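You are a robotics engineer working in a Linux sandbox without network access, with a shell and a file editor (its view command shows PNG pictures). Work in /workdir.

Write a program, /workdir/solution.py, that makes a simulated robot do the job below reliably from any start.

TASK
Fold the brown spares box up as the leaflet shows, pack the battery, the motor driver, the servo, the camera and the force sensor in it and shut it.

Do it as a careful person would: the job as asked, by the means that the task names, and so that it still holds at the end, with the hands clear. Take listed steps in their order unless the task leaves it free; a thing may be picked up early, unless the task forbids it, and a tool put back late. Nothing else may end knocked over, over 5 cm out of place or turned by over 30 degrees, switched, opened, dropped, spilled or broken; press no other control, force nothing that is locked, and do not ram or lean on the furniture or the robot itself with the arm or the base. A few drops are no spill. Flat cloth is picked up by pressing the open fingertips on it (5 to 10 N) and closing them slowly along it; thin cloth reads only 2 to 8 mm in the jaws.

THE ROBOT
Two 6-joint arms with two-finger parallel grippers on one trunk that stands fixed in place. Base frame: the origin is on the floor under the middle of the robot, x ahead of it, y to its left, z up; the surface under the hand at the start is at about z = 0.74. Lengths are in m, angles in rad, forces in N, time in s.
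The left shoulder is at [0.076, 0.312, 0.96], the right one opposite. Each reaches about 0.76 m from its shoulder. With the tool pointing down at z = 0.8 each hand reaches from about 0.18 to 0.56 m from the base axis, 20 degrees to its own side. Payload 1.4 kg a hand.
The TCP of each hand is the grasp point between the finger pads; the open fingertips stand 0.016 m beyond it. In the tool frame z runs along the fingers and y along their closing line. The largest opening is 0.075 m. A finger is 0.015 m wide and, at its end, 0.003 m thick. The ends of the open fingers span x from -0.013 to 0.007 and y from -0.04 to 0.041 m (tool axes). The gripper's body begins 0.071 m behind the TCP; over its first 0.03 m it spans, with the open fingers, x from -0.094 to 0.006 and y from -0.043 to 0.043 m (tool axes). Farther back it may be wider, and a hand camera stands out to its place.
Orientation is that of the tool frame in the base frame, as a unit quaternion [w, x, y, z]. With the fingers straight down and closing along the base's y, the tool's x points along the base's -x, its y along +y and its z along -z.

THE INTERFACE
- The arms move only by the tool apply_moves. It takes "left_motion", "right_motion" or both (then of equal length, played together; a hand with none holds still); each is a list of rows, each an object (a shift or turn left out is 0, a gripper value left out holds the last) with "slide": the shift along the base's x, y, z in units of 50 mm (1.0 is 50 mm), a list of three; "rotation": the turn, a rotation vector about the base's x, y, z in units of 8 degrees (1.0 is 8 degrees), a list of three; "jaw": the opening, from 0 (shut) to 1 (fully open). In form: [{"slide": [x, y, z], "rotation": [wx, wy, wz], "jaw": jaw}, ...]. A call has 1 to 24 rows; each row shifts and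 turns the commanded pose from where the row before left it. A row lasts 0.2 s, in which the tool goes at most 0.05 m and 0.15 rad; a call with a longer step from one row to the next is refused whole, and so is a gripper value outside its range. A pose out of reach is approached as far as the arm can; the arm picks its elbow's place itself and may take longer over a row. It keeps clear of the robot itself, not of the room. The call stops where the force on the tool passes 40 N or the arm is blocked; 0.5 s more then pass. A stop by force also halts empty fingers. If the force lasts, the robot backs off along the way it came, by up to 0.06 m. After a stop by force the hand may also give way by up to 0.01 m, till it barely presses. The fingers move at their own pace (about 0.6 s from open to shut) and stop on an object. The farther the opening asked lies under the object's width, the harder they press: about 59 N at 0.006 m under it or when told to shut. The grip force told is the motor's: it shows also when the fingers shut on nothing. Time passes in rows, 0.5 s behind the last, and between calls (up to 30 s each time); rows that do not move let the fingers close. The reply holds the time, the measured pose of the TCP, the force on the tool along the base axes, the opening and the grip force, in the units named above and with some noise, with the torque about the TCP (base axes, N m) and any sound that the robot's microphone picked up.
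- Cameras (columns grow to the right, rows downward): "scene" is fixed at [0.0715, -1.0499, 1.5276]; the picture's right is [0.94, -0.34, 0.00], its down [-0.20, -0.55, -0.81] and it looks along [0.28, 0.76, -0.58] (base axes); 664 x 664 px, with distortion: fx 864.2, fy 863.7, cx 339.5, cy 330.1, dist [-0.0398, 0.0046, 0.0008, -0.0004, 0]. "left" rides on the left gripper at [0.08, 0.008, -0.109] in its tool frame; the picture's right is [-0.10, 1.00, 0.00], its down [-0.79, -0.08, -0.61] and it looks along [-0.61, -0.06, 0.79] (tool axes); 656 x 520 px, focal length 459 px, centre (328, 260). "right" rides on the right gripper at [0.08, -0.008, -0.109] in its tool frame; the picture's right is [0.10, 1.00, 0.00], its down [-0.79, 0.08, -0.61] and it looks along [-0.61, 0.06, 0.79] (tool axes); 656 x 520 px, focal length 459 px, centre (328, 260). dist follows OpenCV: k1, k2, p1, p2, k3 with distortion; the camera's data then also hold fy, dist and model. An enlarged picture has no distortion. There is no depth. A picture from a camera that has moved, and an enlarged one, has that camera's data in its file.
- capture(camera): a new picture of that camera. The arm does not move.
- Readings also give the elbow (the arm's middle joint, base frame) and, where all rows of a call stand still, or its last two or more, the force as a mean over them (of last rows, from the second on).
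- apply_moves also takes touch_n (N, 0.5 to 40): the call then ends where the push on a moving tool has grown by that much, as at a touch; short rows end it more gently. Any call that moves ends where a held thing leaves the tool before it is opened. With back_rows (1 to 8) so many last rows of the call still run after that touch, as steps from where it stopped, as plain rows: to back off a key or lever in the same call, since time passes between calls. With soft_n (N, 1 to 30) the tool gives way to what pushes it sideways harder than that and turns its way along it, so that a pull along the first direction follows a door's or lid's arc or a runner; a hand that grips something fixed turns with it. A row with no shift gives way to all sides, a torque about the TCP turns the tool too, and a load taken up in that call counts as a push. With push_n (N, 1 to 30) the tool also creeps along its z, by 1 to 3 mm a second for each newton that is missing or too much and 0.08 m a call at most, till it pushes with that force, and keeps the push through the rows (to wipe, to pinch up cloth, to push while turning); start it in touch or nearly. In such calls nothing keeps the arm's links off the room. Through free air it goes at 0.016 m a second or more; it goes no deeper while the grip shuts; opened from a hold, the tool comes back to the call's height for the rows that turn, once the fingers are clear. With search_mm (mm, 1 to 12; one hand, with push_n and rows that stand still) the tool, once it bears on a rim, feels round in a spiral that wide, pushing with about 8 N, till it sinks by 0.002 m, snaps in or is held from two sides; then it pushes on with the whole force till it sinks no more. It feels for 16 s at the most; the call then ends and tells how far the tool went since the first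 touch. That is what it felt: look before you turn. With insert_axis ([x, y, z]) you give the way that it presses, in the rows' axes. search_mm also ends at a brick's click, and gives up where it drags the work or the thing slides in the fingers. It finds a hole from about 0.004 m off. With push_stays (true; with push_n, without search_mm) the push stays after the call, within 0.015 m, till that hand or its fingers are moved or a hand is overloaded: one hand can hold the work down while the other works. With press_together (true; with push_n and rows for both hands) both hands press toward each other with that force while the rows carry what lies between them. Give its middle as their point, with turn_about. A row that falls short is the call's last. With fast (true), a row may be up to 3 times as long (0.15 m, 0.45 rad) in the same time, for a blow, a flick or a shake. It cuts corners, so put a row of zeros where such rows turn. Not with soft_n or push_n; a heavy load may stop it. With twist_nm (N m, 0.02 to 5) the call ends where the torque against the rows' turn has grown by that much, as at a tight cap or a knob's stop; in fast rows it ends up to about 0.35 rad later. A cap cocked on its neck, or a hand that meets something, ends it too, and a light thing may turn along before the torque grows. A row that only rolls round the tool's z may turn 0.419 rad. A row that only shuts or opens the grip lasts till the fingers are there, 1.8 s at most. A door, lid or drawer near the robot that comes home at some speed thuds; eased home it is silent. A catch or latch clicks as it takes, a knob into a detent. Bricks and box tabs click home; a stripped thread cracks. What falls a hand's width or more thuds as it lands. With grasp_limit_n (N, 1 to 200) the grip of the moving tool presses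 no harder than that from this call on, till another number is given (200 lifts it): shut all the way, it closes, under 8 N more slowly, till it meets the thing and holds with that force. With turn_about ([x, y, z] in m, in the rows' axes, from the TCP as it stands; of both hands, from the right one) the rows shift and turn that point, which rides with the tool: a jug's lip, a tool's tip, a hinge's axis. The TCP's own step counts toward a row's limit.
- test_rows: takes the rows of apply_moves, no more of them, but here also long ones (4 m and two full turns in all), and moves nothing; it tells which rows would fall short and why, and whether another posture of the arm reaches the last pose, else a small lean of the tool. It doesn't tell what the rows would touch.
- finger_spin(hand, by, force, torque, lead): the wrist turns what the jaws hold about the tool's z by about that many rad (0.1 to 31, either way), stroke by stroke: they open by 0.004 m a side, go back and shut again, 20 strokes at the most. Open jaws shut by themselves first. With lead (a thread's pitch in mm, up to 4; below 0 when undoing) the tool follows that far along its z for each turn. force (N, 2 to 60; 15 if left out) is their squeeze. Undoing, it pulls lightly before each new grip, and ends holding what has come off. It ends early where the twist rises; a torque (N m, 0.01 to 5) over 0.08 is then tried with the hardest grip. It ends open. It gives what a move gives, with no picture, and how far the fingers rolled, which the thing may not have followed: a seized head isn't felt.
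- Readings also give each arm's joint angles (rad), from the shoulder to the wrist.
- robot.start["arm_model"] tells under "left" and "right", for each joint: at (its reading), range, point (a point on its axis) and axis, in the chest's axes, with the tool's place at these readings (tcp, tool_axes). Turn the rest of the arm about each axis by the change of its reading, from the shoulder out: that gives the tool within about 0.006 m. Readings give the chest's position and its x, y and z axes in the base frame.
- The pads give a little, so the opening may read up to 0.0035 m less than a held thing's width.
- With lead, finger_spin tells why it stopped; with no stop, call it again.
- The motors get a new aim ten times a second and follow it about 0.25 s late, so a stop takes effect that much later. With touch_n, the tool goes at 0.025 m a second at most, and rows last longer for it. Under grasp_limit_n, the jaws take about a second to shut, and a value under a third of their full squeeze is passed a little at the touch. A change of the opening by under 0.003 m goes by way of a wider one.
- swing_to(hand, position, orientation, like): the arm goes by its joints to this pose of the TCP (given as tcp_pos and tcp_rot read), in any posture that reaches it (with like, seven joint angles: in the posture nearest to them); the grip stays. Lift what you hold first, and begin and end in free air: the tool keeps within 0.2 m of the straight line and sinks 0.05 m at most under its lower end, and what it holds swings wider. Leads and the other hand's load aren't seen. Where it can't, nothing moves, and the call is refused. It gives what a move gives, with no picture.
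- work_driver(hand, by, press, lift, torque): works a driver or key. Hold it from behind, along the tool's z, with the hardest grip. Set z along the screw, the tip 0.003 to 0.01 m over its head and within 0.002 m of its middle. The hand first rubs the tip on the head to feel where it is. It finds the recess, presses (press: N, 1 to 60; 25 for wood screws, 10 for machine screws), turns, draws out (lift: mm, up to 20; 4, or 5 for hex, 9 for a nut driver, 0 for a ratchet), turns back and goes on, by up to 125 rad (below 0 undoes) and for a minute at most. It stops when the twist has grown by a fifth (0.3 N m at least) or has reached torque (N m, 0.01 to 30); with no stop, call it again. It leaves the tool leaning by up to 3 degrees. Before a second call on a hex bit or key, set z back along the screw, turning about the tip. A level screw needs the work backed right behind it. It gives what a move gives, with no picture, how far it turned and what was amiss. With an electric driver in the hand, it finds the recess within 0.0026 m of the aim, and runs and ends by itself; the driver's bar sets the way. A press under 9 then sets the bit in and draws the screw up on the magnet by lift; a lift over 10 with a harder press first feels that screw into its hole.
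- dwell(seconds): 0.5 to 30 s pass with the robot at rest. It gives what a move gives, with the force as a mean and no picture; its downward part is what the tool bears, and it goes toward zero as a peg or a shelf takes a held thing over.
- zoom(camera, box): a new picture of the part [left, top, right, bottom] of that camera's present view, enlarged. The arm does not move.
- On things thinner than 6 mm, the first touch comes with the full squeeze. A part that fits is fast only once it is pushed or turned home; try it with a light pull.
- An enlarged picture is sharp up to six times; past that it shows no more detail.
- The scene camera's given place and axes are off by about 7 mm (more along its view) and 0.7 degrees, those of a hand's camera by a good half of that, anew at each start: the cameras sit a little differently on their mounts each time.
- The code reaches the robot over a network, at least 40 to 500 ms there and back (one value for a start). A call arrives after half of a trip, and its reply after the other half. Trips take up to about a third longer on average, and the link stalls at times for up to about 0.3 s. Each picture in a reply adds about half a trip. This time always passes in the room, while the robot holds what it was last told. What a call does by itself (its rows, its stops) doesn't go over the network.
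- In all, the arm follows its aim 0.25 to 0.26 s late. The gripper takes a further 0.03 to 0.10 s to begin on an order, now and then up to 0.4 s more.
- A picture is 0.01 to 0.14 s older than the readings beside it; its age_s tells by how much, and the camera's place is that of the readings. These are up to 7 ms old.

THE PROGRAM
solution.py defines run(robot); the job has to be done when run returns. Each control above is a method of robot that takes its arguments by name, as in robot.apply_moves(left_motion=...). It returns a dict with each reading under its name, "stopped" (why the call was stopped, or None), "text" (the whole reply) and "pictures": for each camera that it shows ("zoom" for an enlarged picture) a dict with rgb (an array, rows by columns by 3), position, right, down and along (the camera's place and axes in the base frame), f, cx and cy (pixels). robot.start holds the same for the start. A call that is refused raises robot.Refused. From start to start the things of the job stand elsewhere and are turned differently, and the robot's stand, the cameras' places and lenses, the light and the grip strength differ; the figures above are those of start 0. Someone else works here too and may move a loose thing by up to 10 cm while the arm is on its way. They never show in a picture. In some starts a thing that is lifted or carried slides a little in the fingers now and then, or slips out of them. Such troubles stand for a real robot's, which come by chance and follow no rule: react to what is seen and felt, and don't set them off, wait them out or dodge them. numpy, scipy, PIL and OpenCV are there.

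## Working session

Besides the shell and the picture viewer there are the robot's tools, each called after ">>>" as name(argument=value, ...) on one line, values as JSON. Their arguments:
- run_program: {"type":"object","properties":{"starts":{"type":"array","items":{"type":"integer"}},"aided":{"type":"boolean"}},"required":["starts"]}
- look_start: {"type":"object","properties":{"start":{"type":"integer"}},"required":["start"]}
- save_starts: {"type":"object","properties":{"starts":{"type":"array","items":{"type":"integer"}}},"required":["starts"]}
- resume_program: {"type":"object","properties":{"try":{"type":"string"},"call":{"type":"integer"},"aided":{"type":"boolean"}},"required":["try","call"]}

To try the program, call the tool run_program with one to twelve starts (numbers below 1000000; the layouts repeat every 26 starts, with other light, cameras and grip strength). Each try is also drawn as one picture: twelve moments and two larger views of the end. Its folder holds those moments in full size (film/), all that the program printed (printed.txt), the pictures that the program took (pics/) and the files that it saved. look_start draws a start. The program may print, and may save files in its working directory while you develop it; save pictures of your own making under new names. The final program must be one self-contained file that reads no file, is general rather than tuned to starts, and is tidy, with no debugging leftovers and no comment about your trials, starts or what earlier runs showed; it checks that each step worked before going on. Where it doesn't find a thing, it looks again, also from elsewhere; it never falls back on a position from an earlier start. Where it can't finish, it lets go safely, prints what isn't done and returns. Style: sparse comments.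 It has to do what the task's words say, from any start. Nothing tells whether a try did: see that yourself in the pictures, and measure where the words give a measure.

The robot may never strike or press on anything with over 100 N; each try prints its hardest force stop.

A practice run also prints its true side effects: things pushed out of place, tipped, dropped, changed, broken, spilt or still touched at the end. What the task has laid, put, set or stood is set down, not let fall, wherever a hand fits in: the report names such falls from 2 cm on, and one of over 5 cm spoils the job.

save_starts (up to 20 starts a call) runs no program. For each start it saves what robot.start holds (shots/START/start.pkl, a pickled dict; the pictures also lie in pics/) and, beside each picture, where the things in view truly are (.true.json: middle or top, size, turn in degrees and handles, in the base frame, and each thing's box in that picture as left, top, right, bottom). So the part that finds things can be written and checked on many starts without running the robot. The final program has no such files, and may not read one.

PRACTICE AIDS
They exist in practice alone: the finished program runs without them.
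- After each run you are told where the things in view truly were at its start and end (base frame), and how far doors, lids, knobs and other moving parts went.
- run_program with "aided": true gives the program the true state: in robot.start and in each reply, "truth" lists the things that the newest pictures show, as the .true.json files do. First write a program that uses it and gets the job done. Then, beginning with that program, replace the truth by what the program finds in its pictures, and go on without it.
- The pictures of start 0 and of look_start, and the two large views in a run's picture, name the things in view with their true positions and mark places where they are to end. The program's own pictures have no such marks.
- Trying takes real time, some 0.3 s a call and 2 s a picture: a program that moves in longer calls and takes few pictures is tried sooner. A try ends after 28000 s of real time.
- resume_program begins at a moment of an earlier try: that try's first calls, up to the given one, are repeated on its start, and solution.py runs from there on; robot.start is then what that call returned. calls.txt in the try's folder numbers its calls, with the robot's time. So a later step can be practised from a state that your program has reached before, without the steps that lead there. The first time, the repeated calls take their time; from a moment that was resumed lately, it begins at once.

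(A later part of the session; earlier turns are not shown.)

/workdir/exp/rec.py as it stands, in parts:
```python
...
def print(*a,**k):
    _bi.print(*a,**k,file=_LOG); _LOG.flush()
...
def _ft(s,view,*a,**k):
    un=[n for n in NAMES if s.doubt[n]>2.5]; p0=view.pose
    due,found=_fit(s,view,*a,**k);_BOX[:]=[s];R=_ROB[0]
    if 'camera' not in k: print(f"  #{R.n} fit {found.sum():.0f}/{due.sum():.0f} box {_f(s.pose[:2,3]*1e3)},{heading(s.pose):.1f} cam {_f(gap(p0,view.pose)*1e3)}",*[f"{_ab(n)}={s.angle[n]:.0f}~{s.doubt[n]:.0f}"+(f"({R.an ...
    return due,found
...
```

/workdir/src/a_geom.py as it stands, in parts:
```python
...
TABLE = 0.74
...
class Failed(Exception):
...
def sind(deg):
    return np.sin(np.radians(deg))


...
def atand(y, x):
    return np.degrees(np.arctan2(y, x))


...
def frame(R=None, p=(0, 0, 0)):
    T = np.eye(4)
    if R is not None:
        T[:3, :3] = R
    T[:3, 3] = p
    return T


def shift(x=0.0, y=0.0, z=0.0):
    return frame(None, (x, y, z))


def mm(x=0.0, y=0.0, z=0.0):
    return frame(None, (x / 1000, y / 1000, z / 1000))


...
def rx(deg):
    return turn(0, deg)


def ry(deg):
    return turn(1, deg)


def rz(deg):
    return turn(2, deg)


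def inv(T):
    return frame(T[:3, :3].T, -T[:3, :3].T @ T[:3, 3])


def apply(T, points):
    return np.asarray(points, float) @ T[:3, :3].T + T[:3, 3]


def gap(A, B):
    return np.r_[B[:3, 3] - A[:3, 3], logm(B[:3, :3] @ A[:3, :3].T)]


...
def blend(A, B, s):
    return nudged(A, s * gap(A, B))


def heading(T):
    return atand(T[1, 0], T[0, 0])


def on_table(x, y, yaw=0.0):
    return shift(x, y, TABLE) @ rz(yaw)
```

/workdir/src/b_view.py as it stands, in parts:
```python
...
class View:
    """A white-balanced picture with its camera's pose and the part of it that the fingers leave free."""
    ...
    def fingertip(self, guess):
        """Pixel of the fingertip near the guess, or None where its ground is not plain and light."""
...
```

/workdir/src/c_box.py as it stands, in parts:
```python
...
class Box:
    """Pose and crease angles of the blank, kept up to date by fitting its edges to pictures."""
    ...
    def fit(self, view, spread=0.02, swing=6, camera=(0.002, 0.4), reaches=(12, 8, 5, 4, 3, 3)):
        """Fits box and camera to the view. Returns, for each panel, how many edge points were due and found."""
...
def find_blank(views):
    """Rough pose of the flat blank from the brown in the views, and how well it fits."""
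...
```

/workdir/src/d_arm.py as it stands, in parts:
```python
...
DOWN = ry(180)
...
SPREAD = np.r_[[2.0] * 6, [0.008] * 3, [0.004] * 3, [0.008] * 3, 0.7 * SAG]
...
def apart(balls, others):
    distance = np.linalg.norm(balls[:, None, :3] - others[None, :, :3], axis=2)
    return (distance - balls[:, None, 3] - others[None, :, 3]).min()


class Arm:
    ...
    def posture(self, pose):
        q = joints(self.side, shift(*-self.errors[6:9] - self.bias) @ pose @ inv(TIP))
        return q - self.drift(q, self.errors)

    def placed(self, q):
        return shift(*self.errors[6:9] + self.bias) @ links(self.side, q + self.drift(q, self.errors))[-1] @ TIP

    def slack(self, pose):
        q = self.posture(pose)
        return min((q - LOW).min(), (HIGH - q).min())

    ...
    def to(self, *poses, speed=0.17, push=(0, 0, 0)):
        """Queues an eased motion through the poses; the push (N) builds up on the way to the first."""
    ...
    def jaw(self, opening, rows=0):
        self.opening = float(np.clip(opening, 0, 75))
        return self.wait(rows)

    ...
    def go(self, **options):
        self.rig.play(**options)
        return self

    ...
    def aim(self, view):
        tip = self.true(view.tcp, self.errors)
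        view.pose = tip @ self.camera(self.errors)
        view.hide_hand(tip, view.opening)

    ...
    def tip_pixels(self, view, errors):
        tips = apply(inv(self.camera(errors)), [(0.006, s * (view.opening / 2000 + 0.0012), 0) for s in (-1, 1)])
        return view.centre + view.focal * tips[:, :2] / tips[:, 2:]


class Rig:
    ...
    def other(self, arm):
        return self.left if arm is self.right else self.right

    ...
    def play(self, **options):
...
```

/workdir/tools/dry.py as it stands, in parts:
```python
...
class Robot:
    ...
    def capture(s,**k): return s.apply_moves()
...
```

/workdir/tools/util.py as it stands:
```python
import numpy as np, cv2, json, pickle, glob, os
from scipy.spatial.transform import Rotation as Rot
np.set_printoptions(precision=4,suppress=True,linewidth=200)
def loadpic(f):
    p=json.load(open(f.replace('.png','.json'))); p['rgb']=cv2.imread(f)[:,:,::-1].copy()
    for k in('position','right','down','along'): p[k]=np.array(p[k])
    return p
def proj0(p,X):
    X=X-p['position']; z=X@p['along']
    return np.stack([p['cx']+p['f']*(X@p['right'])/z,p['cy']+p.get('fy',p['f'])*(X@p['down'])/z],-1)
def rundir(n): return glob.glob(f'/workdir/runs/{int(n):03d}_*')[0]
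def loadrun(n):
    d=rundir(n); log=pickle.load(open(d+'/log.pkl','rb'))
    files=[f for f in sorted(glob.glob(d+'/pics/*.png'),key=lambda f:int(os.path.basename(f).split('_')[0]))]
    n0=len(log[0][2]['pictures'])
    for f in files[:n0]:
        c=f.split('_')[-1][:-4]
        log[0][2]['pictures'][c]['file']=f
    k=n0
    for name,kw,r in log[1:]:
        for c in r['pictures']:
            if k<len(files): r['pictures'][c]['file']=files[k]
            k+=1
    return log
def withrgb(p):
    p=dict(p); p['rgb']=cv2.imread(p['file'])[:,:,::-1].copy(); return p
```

View /workdir/v/a.png

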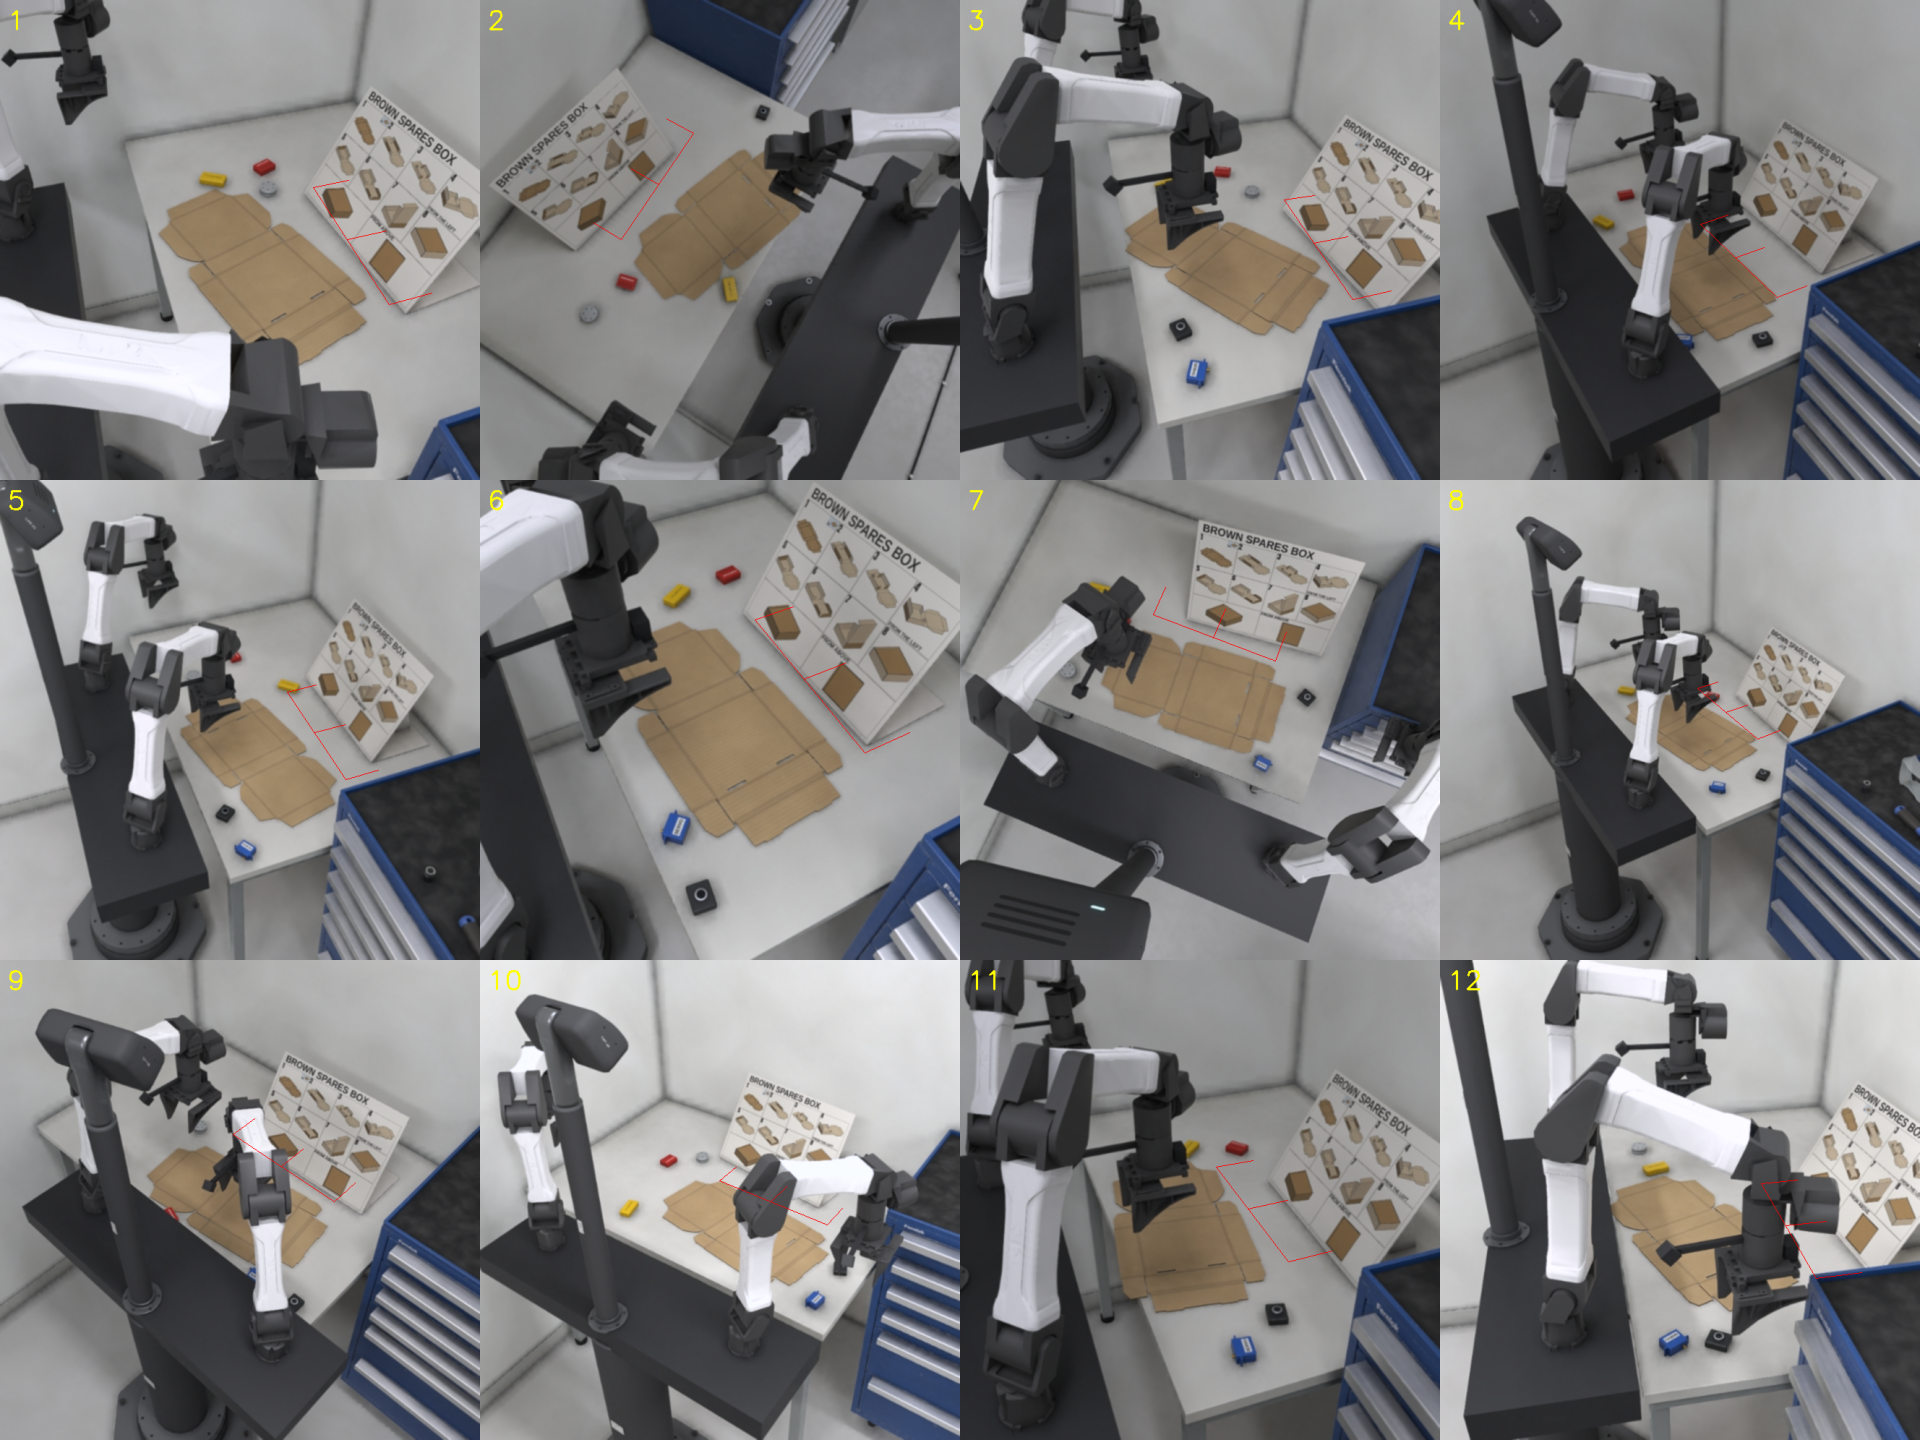

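```bash
cd /workdir && cat > src/e_bench.py <<'E'
# The bench: what is where, how to get about without touching it, and how to look at it.

BODY = np.array([(-1, -0.4, 0.8), (0.168, 0.4, 0.87)])


def off_block(balls, block):
    outside = np.maximum(block[0] - balls[:, :3], balls[:, :3] - block[1])
    return (np.linalg.norm(np.maximum(outside, 0), axis=1) + np.minimum(outside.max(1), 0) - balls[:, 3]).min()


def as_balls(points, radius):
    return np.insert(np.reshape(points, (-1, 3)), 3, radius, axis=1)


def tilted(pose, toward, deg):
    """The pose with the hand leaning about the tip toward a heading."""
    return frame((rz(toward) @ ry(deg) @ rz(-toward) @ pose)[:3, :3], pose[:3, 3])


def height(pose):
    return (pose[2, 3] - TABLE) * 1000


class Bench:
    def __init__(self, robot):
        self.rig = Rig(robot)
        self.left, self.right = self.arms = self.rig.arms
        self.box, self.parts, self.blocks, self.groups = None, {}, [BODY], []

    def clearance(self, arm, pose, opening=None, cloud=None, other=True):
        balls = arm.balls(pose, opening)
        gaps = [off_block(balls, block) for block in self.blocks]
        gaps += [apart(balls, part.balls()) for part in self.parts.values() if part.loose]
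        if cloud is not None:
            gaps += [apart(balls, as_balls(cloud, 0.003))]
        if other:
            mate = self.rig.other(arm)
            gaps += [apart(balls, mate.balls(mate.goal)) - 0.02]
        return min(gaps)

    def within_reach(self, arm, pose):
        shoulder = atand(0.3 * arm.side - pose[1, 3], 0.06 - pose[0, 3])
        leans = [tilted(pose, shoulder, lean) for lean in (0, 8, 16, -8, 24, -16, 32, 40, 50, 60, 75)]
        return max(leans, key=lambda leaning: min(arm.slack(leaning), 2))

    def route(self, arm, goal):
        """The lowest way to the goal that keeps clear, and by how much it fails to."""
        cloud = self.box.cloud() if self.box else None
        wanted = min(0.014, *(self.clearance(arm, pose, cloud=cloud) - 0.002 for pose in (arm.goal, goal)))
        routes = []
        for floor, outward in [(floor, outward) for outward in (0, 0.06) for floor in (0, 50, 80, 110, 150, 200, 250)]:
            ends = [arm.posture(self.within_reach(arm, mm(z=max(0, floor - height(pose))) @ shift(outward) @ pose))
                    for pose in (arm.goal, goal)]
            steps = 2 + int(np.abs(ends[1] - ends[0]).max() / 6)
            way = [arm.placed(q) for q in np.linspace(*ends, steps)] + [goal]
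            checked = way + [blend(arm.goal, way[0], 0.5), blend(way[-2], goal, 0.5)]
            routes.append((max(0, wanted - min(self.clearance(arm, pose, cloud=cloud) for pose in checked)), way))
            if not routes[-1][0]:
                break
        return min(routes, key=lambda route: route[0])

    def travel(self, arm, goal):
        lack, way = self.route(arm, goal)
        mate = self.rig.other(arm)
        if not mate.push.any() and min(apart(arm.balls(pose), mate.balls(mate.goal)) for pose in way) < 0.04:
            self.park(mate).go()
            lack, way = self.route(arm, goal)
        if lack > 0.012:
            raise Failed(f"no clear way for the {arm.name} hand")
        return arm.to(*way, speed=0.23)

    def park(self, arm):
        return arm.to(*self.route(arm, on_table(0.3, 0.37 * arm.side) @ mm(z=200) @ DOWN)[1], speed=0.23)

    def scene(self):
        return View(self.rig.robot.capture(camera="scene")["pictures"]["scene"])

    def keep(self, view):
        """Remembers a fitted view for the arms' calibration."""
        view.in_box = inv(self.box.pose) @ view.pose
        view.tips = [view.fingertip(guess) if view.opening > 45 else None for guess in view.arm.tip_pixels(view, view.arm.errors)]
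        return view

    def survey(self):
        start = self.rig.robot.start["pictures"]
        views = [View(start["scene"])]
        for x, y, yaw in ((0.27, 0.3, 0), (0.37, 0.3, -65)):
            for arm in self.arms:
                arm.jaw(75).to(on_table(x, y * arm.side, yaw * arm.side) @ mm(z=215) @ DOWN, speed=0.23)
            self.rig.play()
            views += [arm.view() for arm in self.arms]
        score, pose = find_blank(views)
        if score < 0.5:
            raise Failed("the blank is not to be seen")
        self.box = Box(pose)
        x, y, _ = apply(pose, (0, 0.07, 0))
        for ahead, z, yaw, lean, opening in ((-0.06, 90, 0, -10, 75), (0, 120, 75, 12, 52), (0, 110, -75, -5, 75)):
            for arm in self.arms:
                place = on_table(np.clip(x, 0.39, 0.45) + ahead, np.clip(y, -0.05, 0.08) + 0.15 * arm.side - 0.03 * sind(yaw))
                arm.jaw(opening).to(self.within_reach(arm, place @ mm(z=z) @ rx(lean) @ rz(yaw) @ DOWN), speed=0.23)
            self.rig.play()
            views += [arm.view() for arm in self.arms]
        self.calibrate(views[1:])
        return views

    def calibrate(self, views):
        for spread, swing, camera, reaches in ((0.06, 12, (0.015, 4), (25, 25, 15, 10, 6, 4, 3, 3)),
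                                               (0.02, 3, (0.015, 4), (15, 10, 6, 4, 3, 3))):
            pose, good = self.box.pose, []
            for view in views:
                self.box.pose = pose
                view.arm.aim(view)
                self.box.fit(view, spread, swing, camera, reaches)
                due, found = self.box.fit(view, 1e-4, 0.01, camera, (3,))
                if found.sum() > max(60, 0.8 * due.sum()):
                    good.append(self.keep(view))
            if min(sum(view.arm is arm for view in good) for arm in self.arms) < 1:
                raise Failed("the blank's edges are not to be seen")
            self.groups = [(pose, good)]
            self.box.pose, = self.rig.calibrate(self.groups)
        for view in views:
            view.arm.aim(view)


E
cat > exp/s1.py <<'E'
def run(robot):
    import time
    b=Bench(robot);t=time.time()
    views=b.survey()
    print('box',b.box.pose[:2,3]*1e3,heading(b.box.pose),robot.box['centre'],robot.box['yaw'],len(b.groups[0][1]),time.time()-t)
    for a in b.arms: print(a.errors/SPREAD)
E
sed -i "s/if 'camera' not in k: print/if len(a)<3: print/" exp/rec.py
./mk s1
```

```text
(no output)
```

>>> run_program(starts=[7,3,5,1], aided=true)

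```text
start 7: the program ran to its end; ended at 20 s after 15 calls; force stops 0; side effects: none; picture: runs/025_start7/film.png
truly, at the start (base frame, m): brown spares box middle [0.429, -0.003, 0.741], turned 4.0 degrees; battery middle [0.605, 0.455, 0.749], turned 95.0 degrees; brown spares box inside top [0.428, -0.001, 0.743], turned 4.0 degrees; motor driver middle [0.534, 0.351, 0.749], turned -92.0 degrees; servo middle [0.293, -0.195, 0.75], turned -96.0 degrees; camera middle [0.519, -0.249, 0.75], turned -110.0 degrees; force sensor middle [0.336, 0.433, 0.749], turned -4.0 degrees; brown spares box left lid wing middle [0.309, 0.209, 0.741], turned to 0.0 degrees (shut 90.0, open 0.0); brown spares box lid middle [0.415, 0.213, 0.741], turned to 0.0 degrees (shut 90.0, open 0.0); brown spares box left back ear middle [0.306, 0.099, 0.741], turned to 0.0 degrees (shut 90.0, open 0.0); brown spares box lid flap middle [0.408, 0.313, 0.741], turned to 0.0 degrees (shut 90.0, open 0.0); brown spares box back wall middle [0.421, 0.107, 0.741], turned to -0.0 degrees (shut 90.0, open 0.0); brown spares box right lid wing middle [0.52, 0.223, 0.741], turned to 0.0 degrees (shut 90.0, open 0.0); brown spares box left side middle [0.313, -0.011, 0.741], turned to 0.0 degrees (shut 90.0, open 0.0); brown spares box right back ear middle [0.537, 0.114, 0.741], turned to 0.0 degrees (shut 90.0, open 0.0); top tool chest drawer middle [0.611, -0.7, 0.872], slid to 0.0 (shut 0.0, open 0.375)
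truly, at the end (base frame, m): brown spares box middle [0.429, -0.003, 0.741], turned 4.0 degrees; battery middle [0.605, 0.455, 0.749], turned 95.0 degrees; brown spares box inside top [0.428, -0.001, 0.743], turned 4.0 degrees; servo middle [0.293, -0.195, 0.75], turned -96.0 degrees; camera middle [0.519, -0.249, 0.75], turned -110.0 degrees; force sensor middle [0.336, 0.433, 0.749], turned -4.0 degrees; brown spares box lid middle [0.415, 0.213, 0.741], turned to 0.0 degrees (shut 90.0, open 0.0); brown spares box lid flap middle [0.408, 0.313, 0.741], turned to 0.0 degrees (shut 90.0, open 0.0); brown spares box front wall middle [0.436, -0.114, 0.741], turned to -0.0 degrees (shut 90.0, open 0.0); brown spares box right lid wing middle [0.52, 0.223, 0.741], turned to 0.0 degrees (shut 90.0, open 0.0); brown spares box wall top middle [0.437, -0.141, 0.741], turned to -0.0 degrees (shut 90.0, open 0.0); brown spares box left lid wing middle [0.309, 0.209, 0.741], turned to 0.0 degrees (shut 90.0, open 0.0); brown spares box left side middle [0.313, -0.011, 0.741], turned to 0.0 degrees (shut 90.0, open 0.0); brown spares box inner wall middle [0.439, -0.168, 0.741], turned to 0.0 degrees (shut 90.0, open 0.0); brown spares box left front ear middle [0.321, -0.123, 0.741], turned to -0.0 degrees (shut 90.0, open 0.0); brown spares box right side middle [0.544, 0.004, 0.741], turned to 0.0 degrees (shut 90.0, open 0.0)
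truly, parts that move: brown spares box left lid wing turns from 90 (shut) to 0 (open) degrees: 0 at the start, 0 to 0 on the way, 0 at the end; brown spares box lid turns from 90 (shut) to 0 (open) degrees: 0 at the start, 0 to 0 on the way, 0 at the end; brown spares box left back ear turns from 90 (shut) to 0 (open) degrees: 0 at the start, 0 to 0 on the way, 0 at the end; brown spares box lid flap turns from 90 (shut) to 0 (open) degrees: 0 at the start, 0 to 0 on the way, 0 at the end; brown spares box back wall turns from 90 (shut) to 0 (open) degrees: -0 at the start, -0 to -0 on the way, -0 at the end; brown spares box right lid wing turns from 90 (shut) to 0 (open) degrees: 0 at the start, 0 to 0 on the way, 0 at the end; brown spares box left side turns from 90 (shut) to 0 (open) degrees: 0 at the start, 0 to 0 on the way, 0 at the end; brown spares box right back ear turns from 90 (shut) to 0 (open) degrees: 0 at the start, 0 to 0 on the way, 0 at the end

start 3: the program ran to its end; ended at 25 s after 15 calls; force stops 0; side effects: none; picture: runs/025_start3/film.png
truly, at the start (base frame, m): brown spares box middle [0.538, -0.122, 0.741], turned 37.0 degrees; battery middle [0.425, 0.28, 0.749], turned 21.0 degrees; brown spares box inside top [0.537, -0.12, 0.743], turned 37.0 degrees; motor driver middle [0.615, 0.308, 0.749], turned 154.0 degrees; servo middle [0.366, -0.368, 0.75], turned -116.0 degrees; camera middle [0.355, -0.26, 0.75], turned -77.0 degrees; force sensor middle [0.669, 0.179, 0.749], turned 52.0 degrees; brown spares box left back ear middle [0.38, -0.104, 0.741], turned to 0.0 degrees (shut 90.0, open 0.0); brown spares box left side middle [0.446, -0.192, 0.741], turned to 0.0 degrees (shut 90.0, open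 0.0); brown spares box left lid wing middle [0.321, -0.011, 0.741], turned to 0.0 degrees (shut 90.0, open 0.0); brown spares box back wall middle [0.471, -0.033, 0.741], turned to -0.0 degrees (shut 90.0, open 0.0); brown spares box left front ear middle [0.514, -0.281, 0.741], turned to -0.0 degrees (shut 90.0, open 0.0); brown spares box lid middle [0.408, 0.051, 0.741], turned to 0.0 degrees (shut 90.0, open 0.0); brown spares box front wall middle [0.605, -0.21, 0.741], turned to -0.0 degrees (shut 90.0, open 0.0); brown spares box wall top middle [0.622, -0.232, 0.741], turned to -0.0 degrees (shut 90.0, open 0.0); brown spares box inner wall middle [0.638, -0.253, 0.741], turned to 0.0 degrees (shut 90.0, open 0.0)
truly, at the end (base frame, m): brown spares box middle [0.538, -0.122, 0.741], turned 37.0 degrees; battery middle [0.425, 0.28, 0.749], turned 21.0 degrees; brown spares box inside top [0.537, -0.12, 0.743], turned 37.0 degrees; servo middle [0.366, -0.368, 0.75], turned -116.0 degrees; camera middle [0.355, -0.26, 0.75], turned -77.0 degrees; brown spares box left side middle [0.446, -0.192, 0.741], turned to 0.0 degrees (shut 90.0, open 0.0); brown spares box right lid wing middle [0.49, 0.117, 0.741], turned to 0.0 degrees (shut 90.0, open 0.0); brown spares box lid middle [0.408, 0.051, 0.741], turned to 0.0 degrees (shut 90.0, open 0.0); brown spares box left back ear middle [0.38, -0.104, 0.741], turned to 0.0 degrees (shut 90.0, open 0.0); brown spares box lid flap middle [0.347, 0.131, 0.741], turned to 0.0 degrees (shut 90.0, open 0.0); brown spares box left front ear middle [0.514, -0.281, 0.741], turned to -0.0 degrees (shut 90.0, open 0.0); brown spares box back wall middle [0.471, -0.033, 0.741], turned to -0.0 degrees (shut 90.0, open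 0.0); brown spares box right back ear middle [0.564, 0.036, 0.741], turned to 0.0 degrees (shut 90.0, open 0.0); brown spares box front wall middle [0.605, -0.21, 0.741], turned to -0.0 degrees (shut 90.0, open 0.0); brown spares box wall top middle [0.622, -0.232, 0.741], turned to -0.0 degrees (shut 90.0, open 0.0); brown spares box left lid wing middle [0.321, -0.011, 0.741], turned to 0.0 degrees (shut 90.0, open 0.0)
truly, parts that move: brown spares box left back ear turns from 90 (shut) to 0 (open) degrees: 0 at the start, 0 to 0 on the way, 0 at the end; brown spares box left side turns from 90 (shut) to 0 (open) degrees: 0 at the start, 0 to 0 on the way, 0 at the end; brown spares box left lid wing turns from 90 (shut) to 0 (open) degrees: 0 at the start, 0 to 0 on the way, 0 at the end; brown spares box back wall turns from 90 (shut) to 0 (open) degrees: -0 at the start, -0 to -0 on the way, -0 at the end; brown spares box left front ear turns from 90 (shut) to 0 (open) degrees: -0 at the start, -0 to -0 on the way, -0 at the end; brown spares box lid turns from 90 (shut) to 0 (open) degrees: 0 at the start, 0 to 0 on the way, 0 at the end; brown spares box front wall turns from 90 (shut) to 0 (open) degrees: -0 at the start, -0 to -0 on the way, -0 at the end; brown spares box wall top turns from 90 (shut) to 0 (open) degrees: -0 at the start, -0 to -0 on the way, -0 at the end

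start 5: the program ran to its end; ended at 28 s after 15 calls; force stops 0; side effects: none; picture: runs/025_start5/film.png
truly, at the start (base frame, m): brown spares box middle [0.417, 0.04, 0.741], turned -167.0 degrees; battery middle [0.638, 0.213, 0.749], turned -47.0 degrees; brown spares box inside top [0.417, 0.038, 0.743], turned -167.0 degrees; motor driver middle [0.53, 0.43, 0.749], turned 95.0 degrees; servo middle [0.284, -0.336, 0.75], turned 121.0 degrees; camera middle [0.278, -0.207, 0.75], turned 38.0 degrees; force sensor middle [0.37, 0.374, 0.749], turned -64.0 degrees; brown spares box right side middle [0.304, 0.014, 0.741], turned to 0.0 degrees (shut 90.0, open 0.0); brown spares box right back ear middle [0.328, -0.093, 0.741], turned to 0.0 degrees (shut 90.0, open 0.0); brown spares box right front ear middle [0.279, 0.124, 0.741], turned to -0.0 degrees (shut 90.0, open 0.0); brown spares box back wall middle [0.441, -0.068, 0.741], turned to -0.0 degrees (shut 90.0, open 0.0); brown spares box right lid wing middle [0.362, -0.197, 0.741], turned to 0.0 degrees (shut 90.0, open 0.0); brown spares box lid middle [0.465, -0.171, 0.741], turned to 0.0 degrees (shut 90.0, open 0.0); brown spares box front wall middle [0.392, 0.148, 0.741], turned to -0.0 degrees (shut 90.0, open 0.0); brown spares box wall top middle [0.386, 0.175, 0.741], turned to -0.0 degrees (shut 90.0, open 0.0); brown spares box inner wall middle [0.38, 0.201, 0.741], turned to 0.0 degrees (shut 90.0, open 0.0)
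truly, at the end (base frame, m): brown spares box middle [0.417, 0.04, 0.741], turned -167.0 degrees; brown spares box inside top [0.417, 0.038, 0.743], turned -167.0 degrees; motor driver middle [0.53, 0.43, 0.749], turned 95.0 degrees; servo middle [0.284, -0.336, 0.75], turned 121.0 degrees; camera middle [0.278, -0.207, 0.75], turned 38.0 degrees; brown spares box front wall middle [0.392, 0.148, 0.741], turned to -0.0 degrees (shut 90.0, open 0.0); brown spares box lid middle [0.465, -0.171, 0.741], turned to 0.0 degrees (shut 90.0, open 0.0); brown spares box wall top middle [0.386, 0.175, 0.741], turned to -0.0 degrees (shut 90.0, open 0.0); brown spares box inner wall middle [0.38, 0.201, 0.741], turned to 0.0 degrees (shut 90.0, open 0.0); brown spares box right lid wing middle [0.362, -0.197, 0.741], turned to 0.0 degrees (shut 90.0, open 0.0); brown spares box left front ear middle [0.504, 0.175, 0.741], turned to -0.0 degrees (shut 90.0, open 0.0); brown spares box back wall middle [0.441, -0.068, 0.741], turned to -0.0 degrees (shut 90.0, open 0.0); brown spares box left side middle [0.529, 0.066, 0.741], turned to 0.0 degrees (shut 90.0, open 0.0); brown spares box right back ear middle [0.328, -0.093, 0.741], turned to 0.0 degrees (shut 90.0, open 0.0); brown spares box lid flap middle [0.487, -0.269, 0.741], turned to 0.0 degrees (shut 90.0, open 0.0); brown spares box left lid wing middle [0.568, -0.151, 0.741], turned to 0.0 degrees (shut 90.0, open 0.0)
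truly, parts that move: brown spares box right side turns from 90 (shut) to 0 (open) degrees: 0 at the start, 0 to 0 on the way, 0 at the end; brown spares box right back ear turns from 90 (shut) to 0 (open) degrees: 0 at the start, 0 to 0 on the way, 0 at the end; brown spares box right front ear turns from 90 (shut) to 0 (open) degrees: -0 at the start, -0 to -0 on the way, -0 at the end; brown spares box back wall turns from 90 (shut) to 0 (open) degrees: -0 at the start, -0 to -0 on the way, -0 at the end; brown spares box right lid wing turns from 90 (shut) to 0 (open) degrees: 0 at the start, 0 to 0 on the way, 0 at the end; brown spares box lid turns from 90 (shut) to 0 (open) degrees: 0 at the start, 0 to 0 on the way, 0 at the end; brown spares box front wall turns from 90 (shut) to 0 (open) degrees: -0 at the start, -0 to -0 on the way, -0 at the end; brown spares box wall top turns from 90 (shut) to 0 (open) degrees: -0 at the start, -0 to -0 on the way, -0 at the end

start 1: the program ran to its end; ended at 20 s after 15 calls; force stops 0; side effects: none; picture: runs/025_start1/film.png
truly, at the start (base frame, m): brown spares box middle [0.545, 0.104, 0.741], turned 17.0 degrees; battery middle [0.515, 0.478, 0.749], turned -34.0 degrees; brown spares box inside top [0.545, 0.106, 0.743], turned 17.0 degrees; motor driver middle [0.658, 0.487, 0.749], turned -159.0 degrees; servo middle [0.411, -0.229, 0.75], turned -115.0 degrees; camera middle [0.488, -0.173, 0.75], turned -130.0 degrees; force sensor middle [0.635, 0.397, 0.749], turned 128.0 degrees; brown spares box lid flap middle [0.451, 0.407, 0.741], turned to 0.0 degrees (shut 90.0, open 0.0); brown spares box left lid wing middle [0.379, 0.282, 0.741], turned to 0.0 degrees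 (shut 90.0, open 0.0); brown spares box lid middle [0.481, 0.31, 0.741], turned to 0.0 degrees (shut 90.0, open 0.0)
truly, at the end (base frame, m): brown spares box middle [0.545, 0.104, 0.741], turned 17.0 degrees; brown spares box inside top [0.545, 0.106, 0.743], turned 17.0 degrees; motor driver middle [0.658, 0.487, 0.749], turned -159.0 degrees; servo middle [0.411, -0.229, 0.75], turned -115.0 degrees; camera middle [0.488, -0.173, 0.75], turned -130.0 degrees; force sensor middle [0.635, 0.397, 0.749], turned 128.0 degrees; brown spares box left front ear middle [0.468, -0.038, 0.741], turned to -0.0 degrees (shut 90.0, open 0.0); brown spares box lid middle [0.481, 0.31, 0.741], turned to 0.0 degrees (shut 90.0, open 0.0); brown spares box back wall middle [0.512, 0.21, 0.741], turned to -0.0 degrees (shut 90.0, open 0.0); brown spares box left lid wing middle [0.379, 0.282, 0.741], turned to 0.0 degrees (shut 90.0, open 0.0); brown spares box left back ear middle [0.402, 0.175, 0.741], turned to 0.0 degrees (shut 90.0, open 0.0); brown spares box left side middle [0.435, 0.07, 0.741], turned to 0.0 degrees (shut 90.0, open 0.0); brown spares box front wall middle [0.578, -0.002, 0.741], turned to -0.0 degrees (shut 90.0, open 0.0); brown spares box wall top middle [0.586, -0.028, 0.741], turned to -0.0 degrees (shut 90.0, open 0.0); brown spares box inner wall middle [0.594, -0.054, 0.741], turned to 0.0 degrees (shut 90.0, open 0.0); brown spares box right lid wing middle [0.581, 0.345, 0.741], turned to 0.0 degrees (shut 90.0, open 0.0)
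truly, parts that move: brown spares box lid flap turns from 90 (shut) to 0 (open) degrees: 0 at the start, 0 to 0 on the way, 0 at the end; brown spares box left lid wing turns from 90 (shut) to 0 (open) degrees: 0 at the start, 0 to 0 on the way, 0 at the end; brown spares box lid turns from 90 (shut) to 0 (open) degrees: 0 at the start, 0 to 0 on the way, 0 at the end; brown spares box left back ear turns from 90 (shut) to 0 (open) degrees: 0 at the start, 0 to 0 on the way, 0 at the end; brown spares box back wall turns from 90 (shut) to 0 (open) degrees: -0 at the start, -0 to -0 on the way, -0 at the end; brown spares box left side turns from 90 (shut) to 0 (open) degrees: 0 at the start, 0 to 0 on the way, 0 at the end; brown spares box right lid wing turns from 90 (shut) to 0 (open) degrees: 0 at the start, 0 to 0 on the way, 0 at the end; brown spares box left front ear turns from 90 (shut) to 0 (open) degrees: -0 at the start, -0 to -0 on the way, -0 at the end
```

```bash
cd /workdir; for d in $(ls -d runs/* | tail -4); do echo $d; cut -c1-200 $d/log.txt; done
```

```text
runs/025_start1
#1 t3 l 270,300,955 d -1,0,-1 F -2,0,-1 w74.9 r 270,-300,955 d -0,-0,-1 F 1,0,-0 w75.2 | box 545,104,17
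#4 t6 l 370,300,955 d 1,0,-1 F -0,1,-0 w74.9 r 370,-300,955 d -1,-1,0 F -3,-2,-2 w75.2 | box 545,104,17
#7 t10 l 390,230,830 d -1,1,1 F -4,-0,1 w74.9 r 390,-70,830 d -0,1,-0 F -3,-2,1 w75.2 | box 545,104,17
#10 t14 l 450,201,860 d 1,-0,1 F -1,1,-0 w51.8 r 450,-99,860 d 0,-1,0 F -4,-2,-1 w52.2 | box 545,104,17
#13 t19 l 450,259,850 d 2,0,-2 F 1,-1,-0 w74.9 r 450,-41,850 d -0,-1,0 F 3,1,1 w74.8 | box 545,104,17
box [543.67 107.53] 17.856111738896022 [0.545, 0.104, 0.741] 17.0 9 38.25108313560486
[ 0.2  -0.23  0.12  0.27  0.07  2.9   0.3  -0.39  0.56 -0.55 -0.37  0.11  0.5  -0.64 -0.44 -0.04  0.12  0.06]
[ 0.6  -0.42 -0.14 -0.53  1.52 -0.68 -0.3   0.39  0.05 -1.05  0.14  1.29 -0.36 -0.47  0.57  0.2   0.15  0.47]
runs/025_start3
#1 t3 l 270,300,955 d 2,0,-1 F 3,0,1 w75.0 r 270,-300,955 d 1,-0,-1 F 3,1,1 w74.9 | box 538,-122,37
#4 t7 l 370,300,955 d 0,0,-0 F -4,0,-2 w75.0 r 370,-300,955 d 0,-1,-0 F -2,1,-1 w74.9 | box 538,-122,37
#7 t12 l 390,100,830 d -1,2,1 F -2,0,1 w75.0 r 390,-200,830 d -2,1,1 F -2,-1,1 w74.9 | box 538,-122,37
#10 t17 l 450,71,860 d 0,-0,1 F -5,4,-1 w51.9 r 450,-229,860 d -0,-1,0 F 3,0,1 w52.3 | box 538,-122,37
#13 t24 l 450,129,850 d -1,0,-1 F -2,2,-1 w75.1 r 450,-171,850 d -0,-1,-1 F 3,0,-1 w75.0 | box 538,-122,37
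box [ 535.58 -121.42] 37.30138847584103 [0.538, -0.122, 0.741] 37.0 9 43.396000146865845
[ 0.2  -0.32  0.19  0.02  0.1  -0.29  0.01 -0.09  0.43 -1.06  0.66  1.02  1.15  0.41  0.04  0.03  0.2   0.6 ]
[-0.21 -0.31 -0.13  0.33 -0.36 -0.41 -0.01  0.09  0.15  0.04 -0.36  2.01  0.11  0.55 -0.45  0.26  0.01  0.2 ]
runs/025_start5
#1 t3 l 270,300,955 d 2,-1,1 F 2,1,0 w75.0 r 270,-300,955 d 0,-1,-1 F 3,1,1 w75.0 | box 417,40,-167
#4 t8 l 370,300,955 d -0,-0,-0 F -2,1,-1 w75.0 r 370,-300,955 d -0,-1,-0 F -0,-0,-2 w75.0 | box 417,40,-167
#7 t13 l 365,107,830 d -0,2,1 F -2,0,2 w75.0 r 365,-193,830 d -2,-1,1 F -2,-1,0 w75.0 | box 417,40,-167
#10 t19 l 425,78,860 d 0,-1,1 F -4,4,-0 w51.7 r 425,-222,860 d -0,-1,0 F -4,-0,-0 w51.7 | box 417,40,-167
#13 t26 l 425,136,850 d 1,-0,-1 F -0,-0,-1 w75.1 r 425,-164,850 d 1,0,-0 F -2,-1,0 w74.9 | box 417,40,-167
box [416.78  45.  ] -166.62429515852475 [0.417, 0.04, 0.741] -167.0 10 47.62169432640076
[ 0.68 -0.35  0.41 -0.19  0.23 -0.81  0.06 -0.03  0.75  0.19  0.03 -0.06  0.39  0.04  0.1   0.97  0.03  0.9 ]
[-0.4  -0.14  0.1  -0.71 -1.49 -0.38 -0.06  0.02  0.69 -2.11 -0.24  1.11 -0.44 -0.03 -0.41 -0.07 -0.06  0.05]
runs/025_start7
#1 t3 l 270,300,955 d -3,1,1 F 2,-1,1 w75.2 r 270,-300,955 d 0,2,0 F 2,-0,1 w74.9 | box 429,-3,4
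#4 t6 l 370,300,955 d 1,1,1 F -4,1,-2 w75.2 r 370,-300,955 d -0,0,1 F -4,-1,-1 w74.9 | box 429,-3,4
#7 t10 l 360,220,830 d -0,0,1 F -1,0,2 w75.2 r 360,-80,830 d 0,0,2 F -3,-3,-1 w74.9 | box 429,-3,4
#10 t14 l 420,191,860 d 1,-2,0 F -3,2,-1 w52.2 r 420,-109,860 d -0,-0,-1 F -3,-1,-1 w52.0 | box 429,-3,4
#13 t20 l 420,249,850 d -1,0,-2 F 4,-1,-1 w75.1 r 420,-51,850 d -0,-1,1 F -3,-3,-0 w74.9 | box 429,-3,4
box [434.35   4.76] 5.5447067009869695 [0.429, -0.003, 0.741] 4.0 10 39.30247449874878
[ 0.95 -0.29  0.15  0.63  0.85 -0.67  0.59  0.26  0.29  0.38 -0.33  0.13  1.01  0.2   0.12  0.16  0.    0.27]
[ 0.55 -0.16  0.02 -2.39  0.16  0.93 -0.59 -0.26  0.91  0.14  0.2   0.54 -0.59 -0.42  0.13  1.07 -0.19  0.35]
```

```bash
cd /workdir && cat >> tools/dev.py <<'E'
def loaddir(d):
    log=pickle.load(open(d+'/log.pkl','rb'))
    files=sorted(glob.glob(d+'/pics/*.png'),key=lambda f:int(os.path.basename(f).split('_')[0]))
    k=len(log[0][2]['pictures'])
    for f in files[:k]: log[0][2]['pictures'][f.split('_')[-1][:-4]]['file']=f
    for name,kw,r in log[1:]:
        for c in r['pictures']:
            if k<len(files): r['pictures'][c]['file']=files[k]
            k+=1
    return log
class Replay:
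    Refused=KeyError
    def __init__(s,d): s.log=loaddir(d);s.i=0;s.start=s.get(0)
    def get(s,i): r=dict(s.log[i][2]);r['pictures']={c:withrgb(p) for c,p in r['pictures'].items()};return r
    def __getattr__(s,n):
        def g(**k):
            s.i+=1
            while s.log[s.i][0]!=n: s.i+=1
            return s.get(s.i)
        return g
E
cat > /tmp/t.py <<'E'
from dev import *
import time
for d in sorted(glob.glob('runs/025*')):
    t=time.time();b=Bench(Replay(d));b.survey();print(d,time.time()-t)
    for a in b.arms:
      for v in b.groups[0][1]:
        if v.arm is a:
            g=gap(v.pose,b.box.pose@v.in_box);tp=a.tip_pixels(v,a.errors)
            print(a.name[0],np.round(g[:3]*1e3,1),np.round(np.degrees(g[3:]),2),int(v.opening),[None if s is None else np.round(s-q,1).tolist() for s,q in zip(v.tips,tp)])
E
./py /tmp/t.py
```

```text
runs/025_start1 6.273693561553955
l [ 0.5 -0.2  0.3] [-0.18  0.07 -0.02] 74 [[-0.0, -0.2], [-0.1, 0.2]]
l [-2.   1.2 -1.2] [-0.19 -0.18  0.26] 74 [[-0.1, 0.0], [-0.2, 0.2]]
l [-1.1 -0.5 -0.9] [ 0.23 -0.37 -0.21] 74 [[0.2, -0.2], [0.0, -0.0]]
l [1.5 0.  0.1] [-0.06  0.12  0.01] 51 [[-0.6, 0.0], [0.4, 0.0]]
l [-0.2 -0.2 -0.1] [ 0.07 -0.03 -0.05] 74 [[-0.0, -0.2], [-0.2, 0.2]]
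r [ 0.4  1.1 -1.1] [ 0.21  0.07 -0.14] 75 [[0.2, 0.1], [0.0, 0.0]]
r [ 1.3  1.9 -1.1] [-0.35  0.01 -0.11] 75 [None, [-0.2, -0.5]]
r [-1.2 -0.3  0.1] [-0.22 -0.12  0.15] 52 [[0.1, 0.1], [0.3, -0.1]]
r [ 1.6  2.3 -1.4] [-0.6   0.2  -0.13] 74 [[-0.3, 0.3], [0.4, 0.1]]
runs/025_start3 5.983223915100098
l [-1.1  0.9 -0.9] [-0.28 -0.07  0.1 ] 75 [[0.2, -0.1], [0.4, 0.1]]
l [ 0.2  0.2 -0.4] [ 0.2  -0.09 -0.02] 75 [[-0.4, -0.1], [0.5, -0.2]]
l [ 1.9 -2.7  0.1] [0.01 0.16 0.11] 51 [[-1.0, -0.1], None]
l [-1.4  1.4 -0.5] [-0.03  0.04  0.07] 75 [[-0.2, -0.1], [-0.1, 0.1]]
r [ 2.1 -0.1  0.8] [0.04 0.14 0.2 ] 74 [None, None]
r [-0.9 -0.4 -0.3] [ 0.12 -0.08 -0.09] 74 [[0.2, 0.3], [0.1, 0.3]]
r [ 0.6  1.9 -0. ] [-0.33  0.1  -0.12] 74 [[0.0, 0.0], [0.1, 0.1]]
r [-0.8  0.3  1.1] [-0.19  0.03  0.16] 52 [None, [0.0, -0.8]]
r [ 0.4 -1.3 -0.7] [ 0.01  0.03 -0.05] 75 [[0.2, 0.3], [-0.2, 0.1]]
runs/025_start5 6.622251749038696
l [-0.3 -1.  -1. ] [-0.24 -0.23 -0.09] 75 [[-0.2, -0.3], [0.3, 0.1]]
l [-1.8  1.  -0.5] [-0.18 -0.22  0.1 ] 75 [[-0.2, -0.0], [0.1, 0.1]]
l [0.9 0.2 0.3] [ 0.49  0.13 -0.02] 75 [[-0.2, -0.3], [0.2, -0.2]]
l [ 1.1 -1.7 -0.4] [ 0.07 -0.06  0.04] 51 [[-1.0, 0.1], None]
l [-1.9  0.5  0.1] [ 0.37 -0.12 -0.11] 75 [[0.1, -0.0], [-0.0, 0.1]]
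r [1.  1.  0.1] [-0.05  0.03  0.18] 75 [None, [0.0, -0.1]]
r [ 0.7 -2.  -0.4] [ 0.32  0.14 -0.04] 75 [[0.2, 0.1], [-0.1, 0.2]]
r [-0.1  1.  -0. ] [-0.18  0.04 -0.1 ] 75 [[0.4, 0.1], [-0.1, -0.3]]
r [-2.1  0.1 -0. ] [-0.11 -0.25  0.08] 51 [[-0.7, -0.0], [0.8, 0.1]]
r [ 0.1 -0.7 -0.3] [ 0.09 -0.09  0.04] 74 [[-0.0, 0.1], [0.1, -0.1]]
runs/025_start7 6.367271661758423
l [ 0.1 -1.5 -0.1] [ 0.02 -0.05 -0.17] 75 [[0.1, 0.2], [-0.1, 0.1]]
l [-0.8  1.9 -0.9] [-0.3  -0.09  0.07] 75 [[-6.1, -3.5], [-0.3, 0.4]]
l [0.5 0.1 1. ] [ 0.25  0.1  -0.04] 75 [[0.4, 0.2], [-0.2, -0.1]]
l [ 0.8  0.  -0.1] [-0.02 -0.1   0.09] 52 [[0.1, -0.0], [0.3, -0.0]]
l [-0.9 -0.2 -0.7] [ 0.07  0.01 -0.06] 75 [[0.0, 0.5], [0.1, -0.1]]
r [ 0.2  1.5 -2.1] [ 0.36 -0.14  0.01] 74 [None, [0.3, -0.1]]
r [-1.  -0.7 -0.9] [ 0.2  -0.24 -0.07] 74 [None, [1.3, 0.1]]
r [-0.7  0.6 -0.5] [-0.17  0.01 -0.2 ] 74 [[-0.3, -0.1], [0.3, -0.1]]
r [-0.5 -1.8  0.7] [-0.41 -0.02  0.3 ] 52 [None, [0.3, -0.0]]
r [ 1.3  1.1 -0.5] [-0.08  0.01 -0.02] 74 [[-0.4, 0.2], [-0.5, -0.4]]
```

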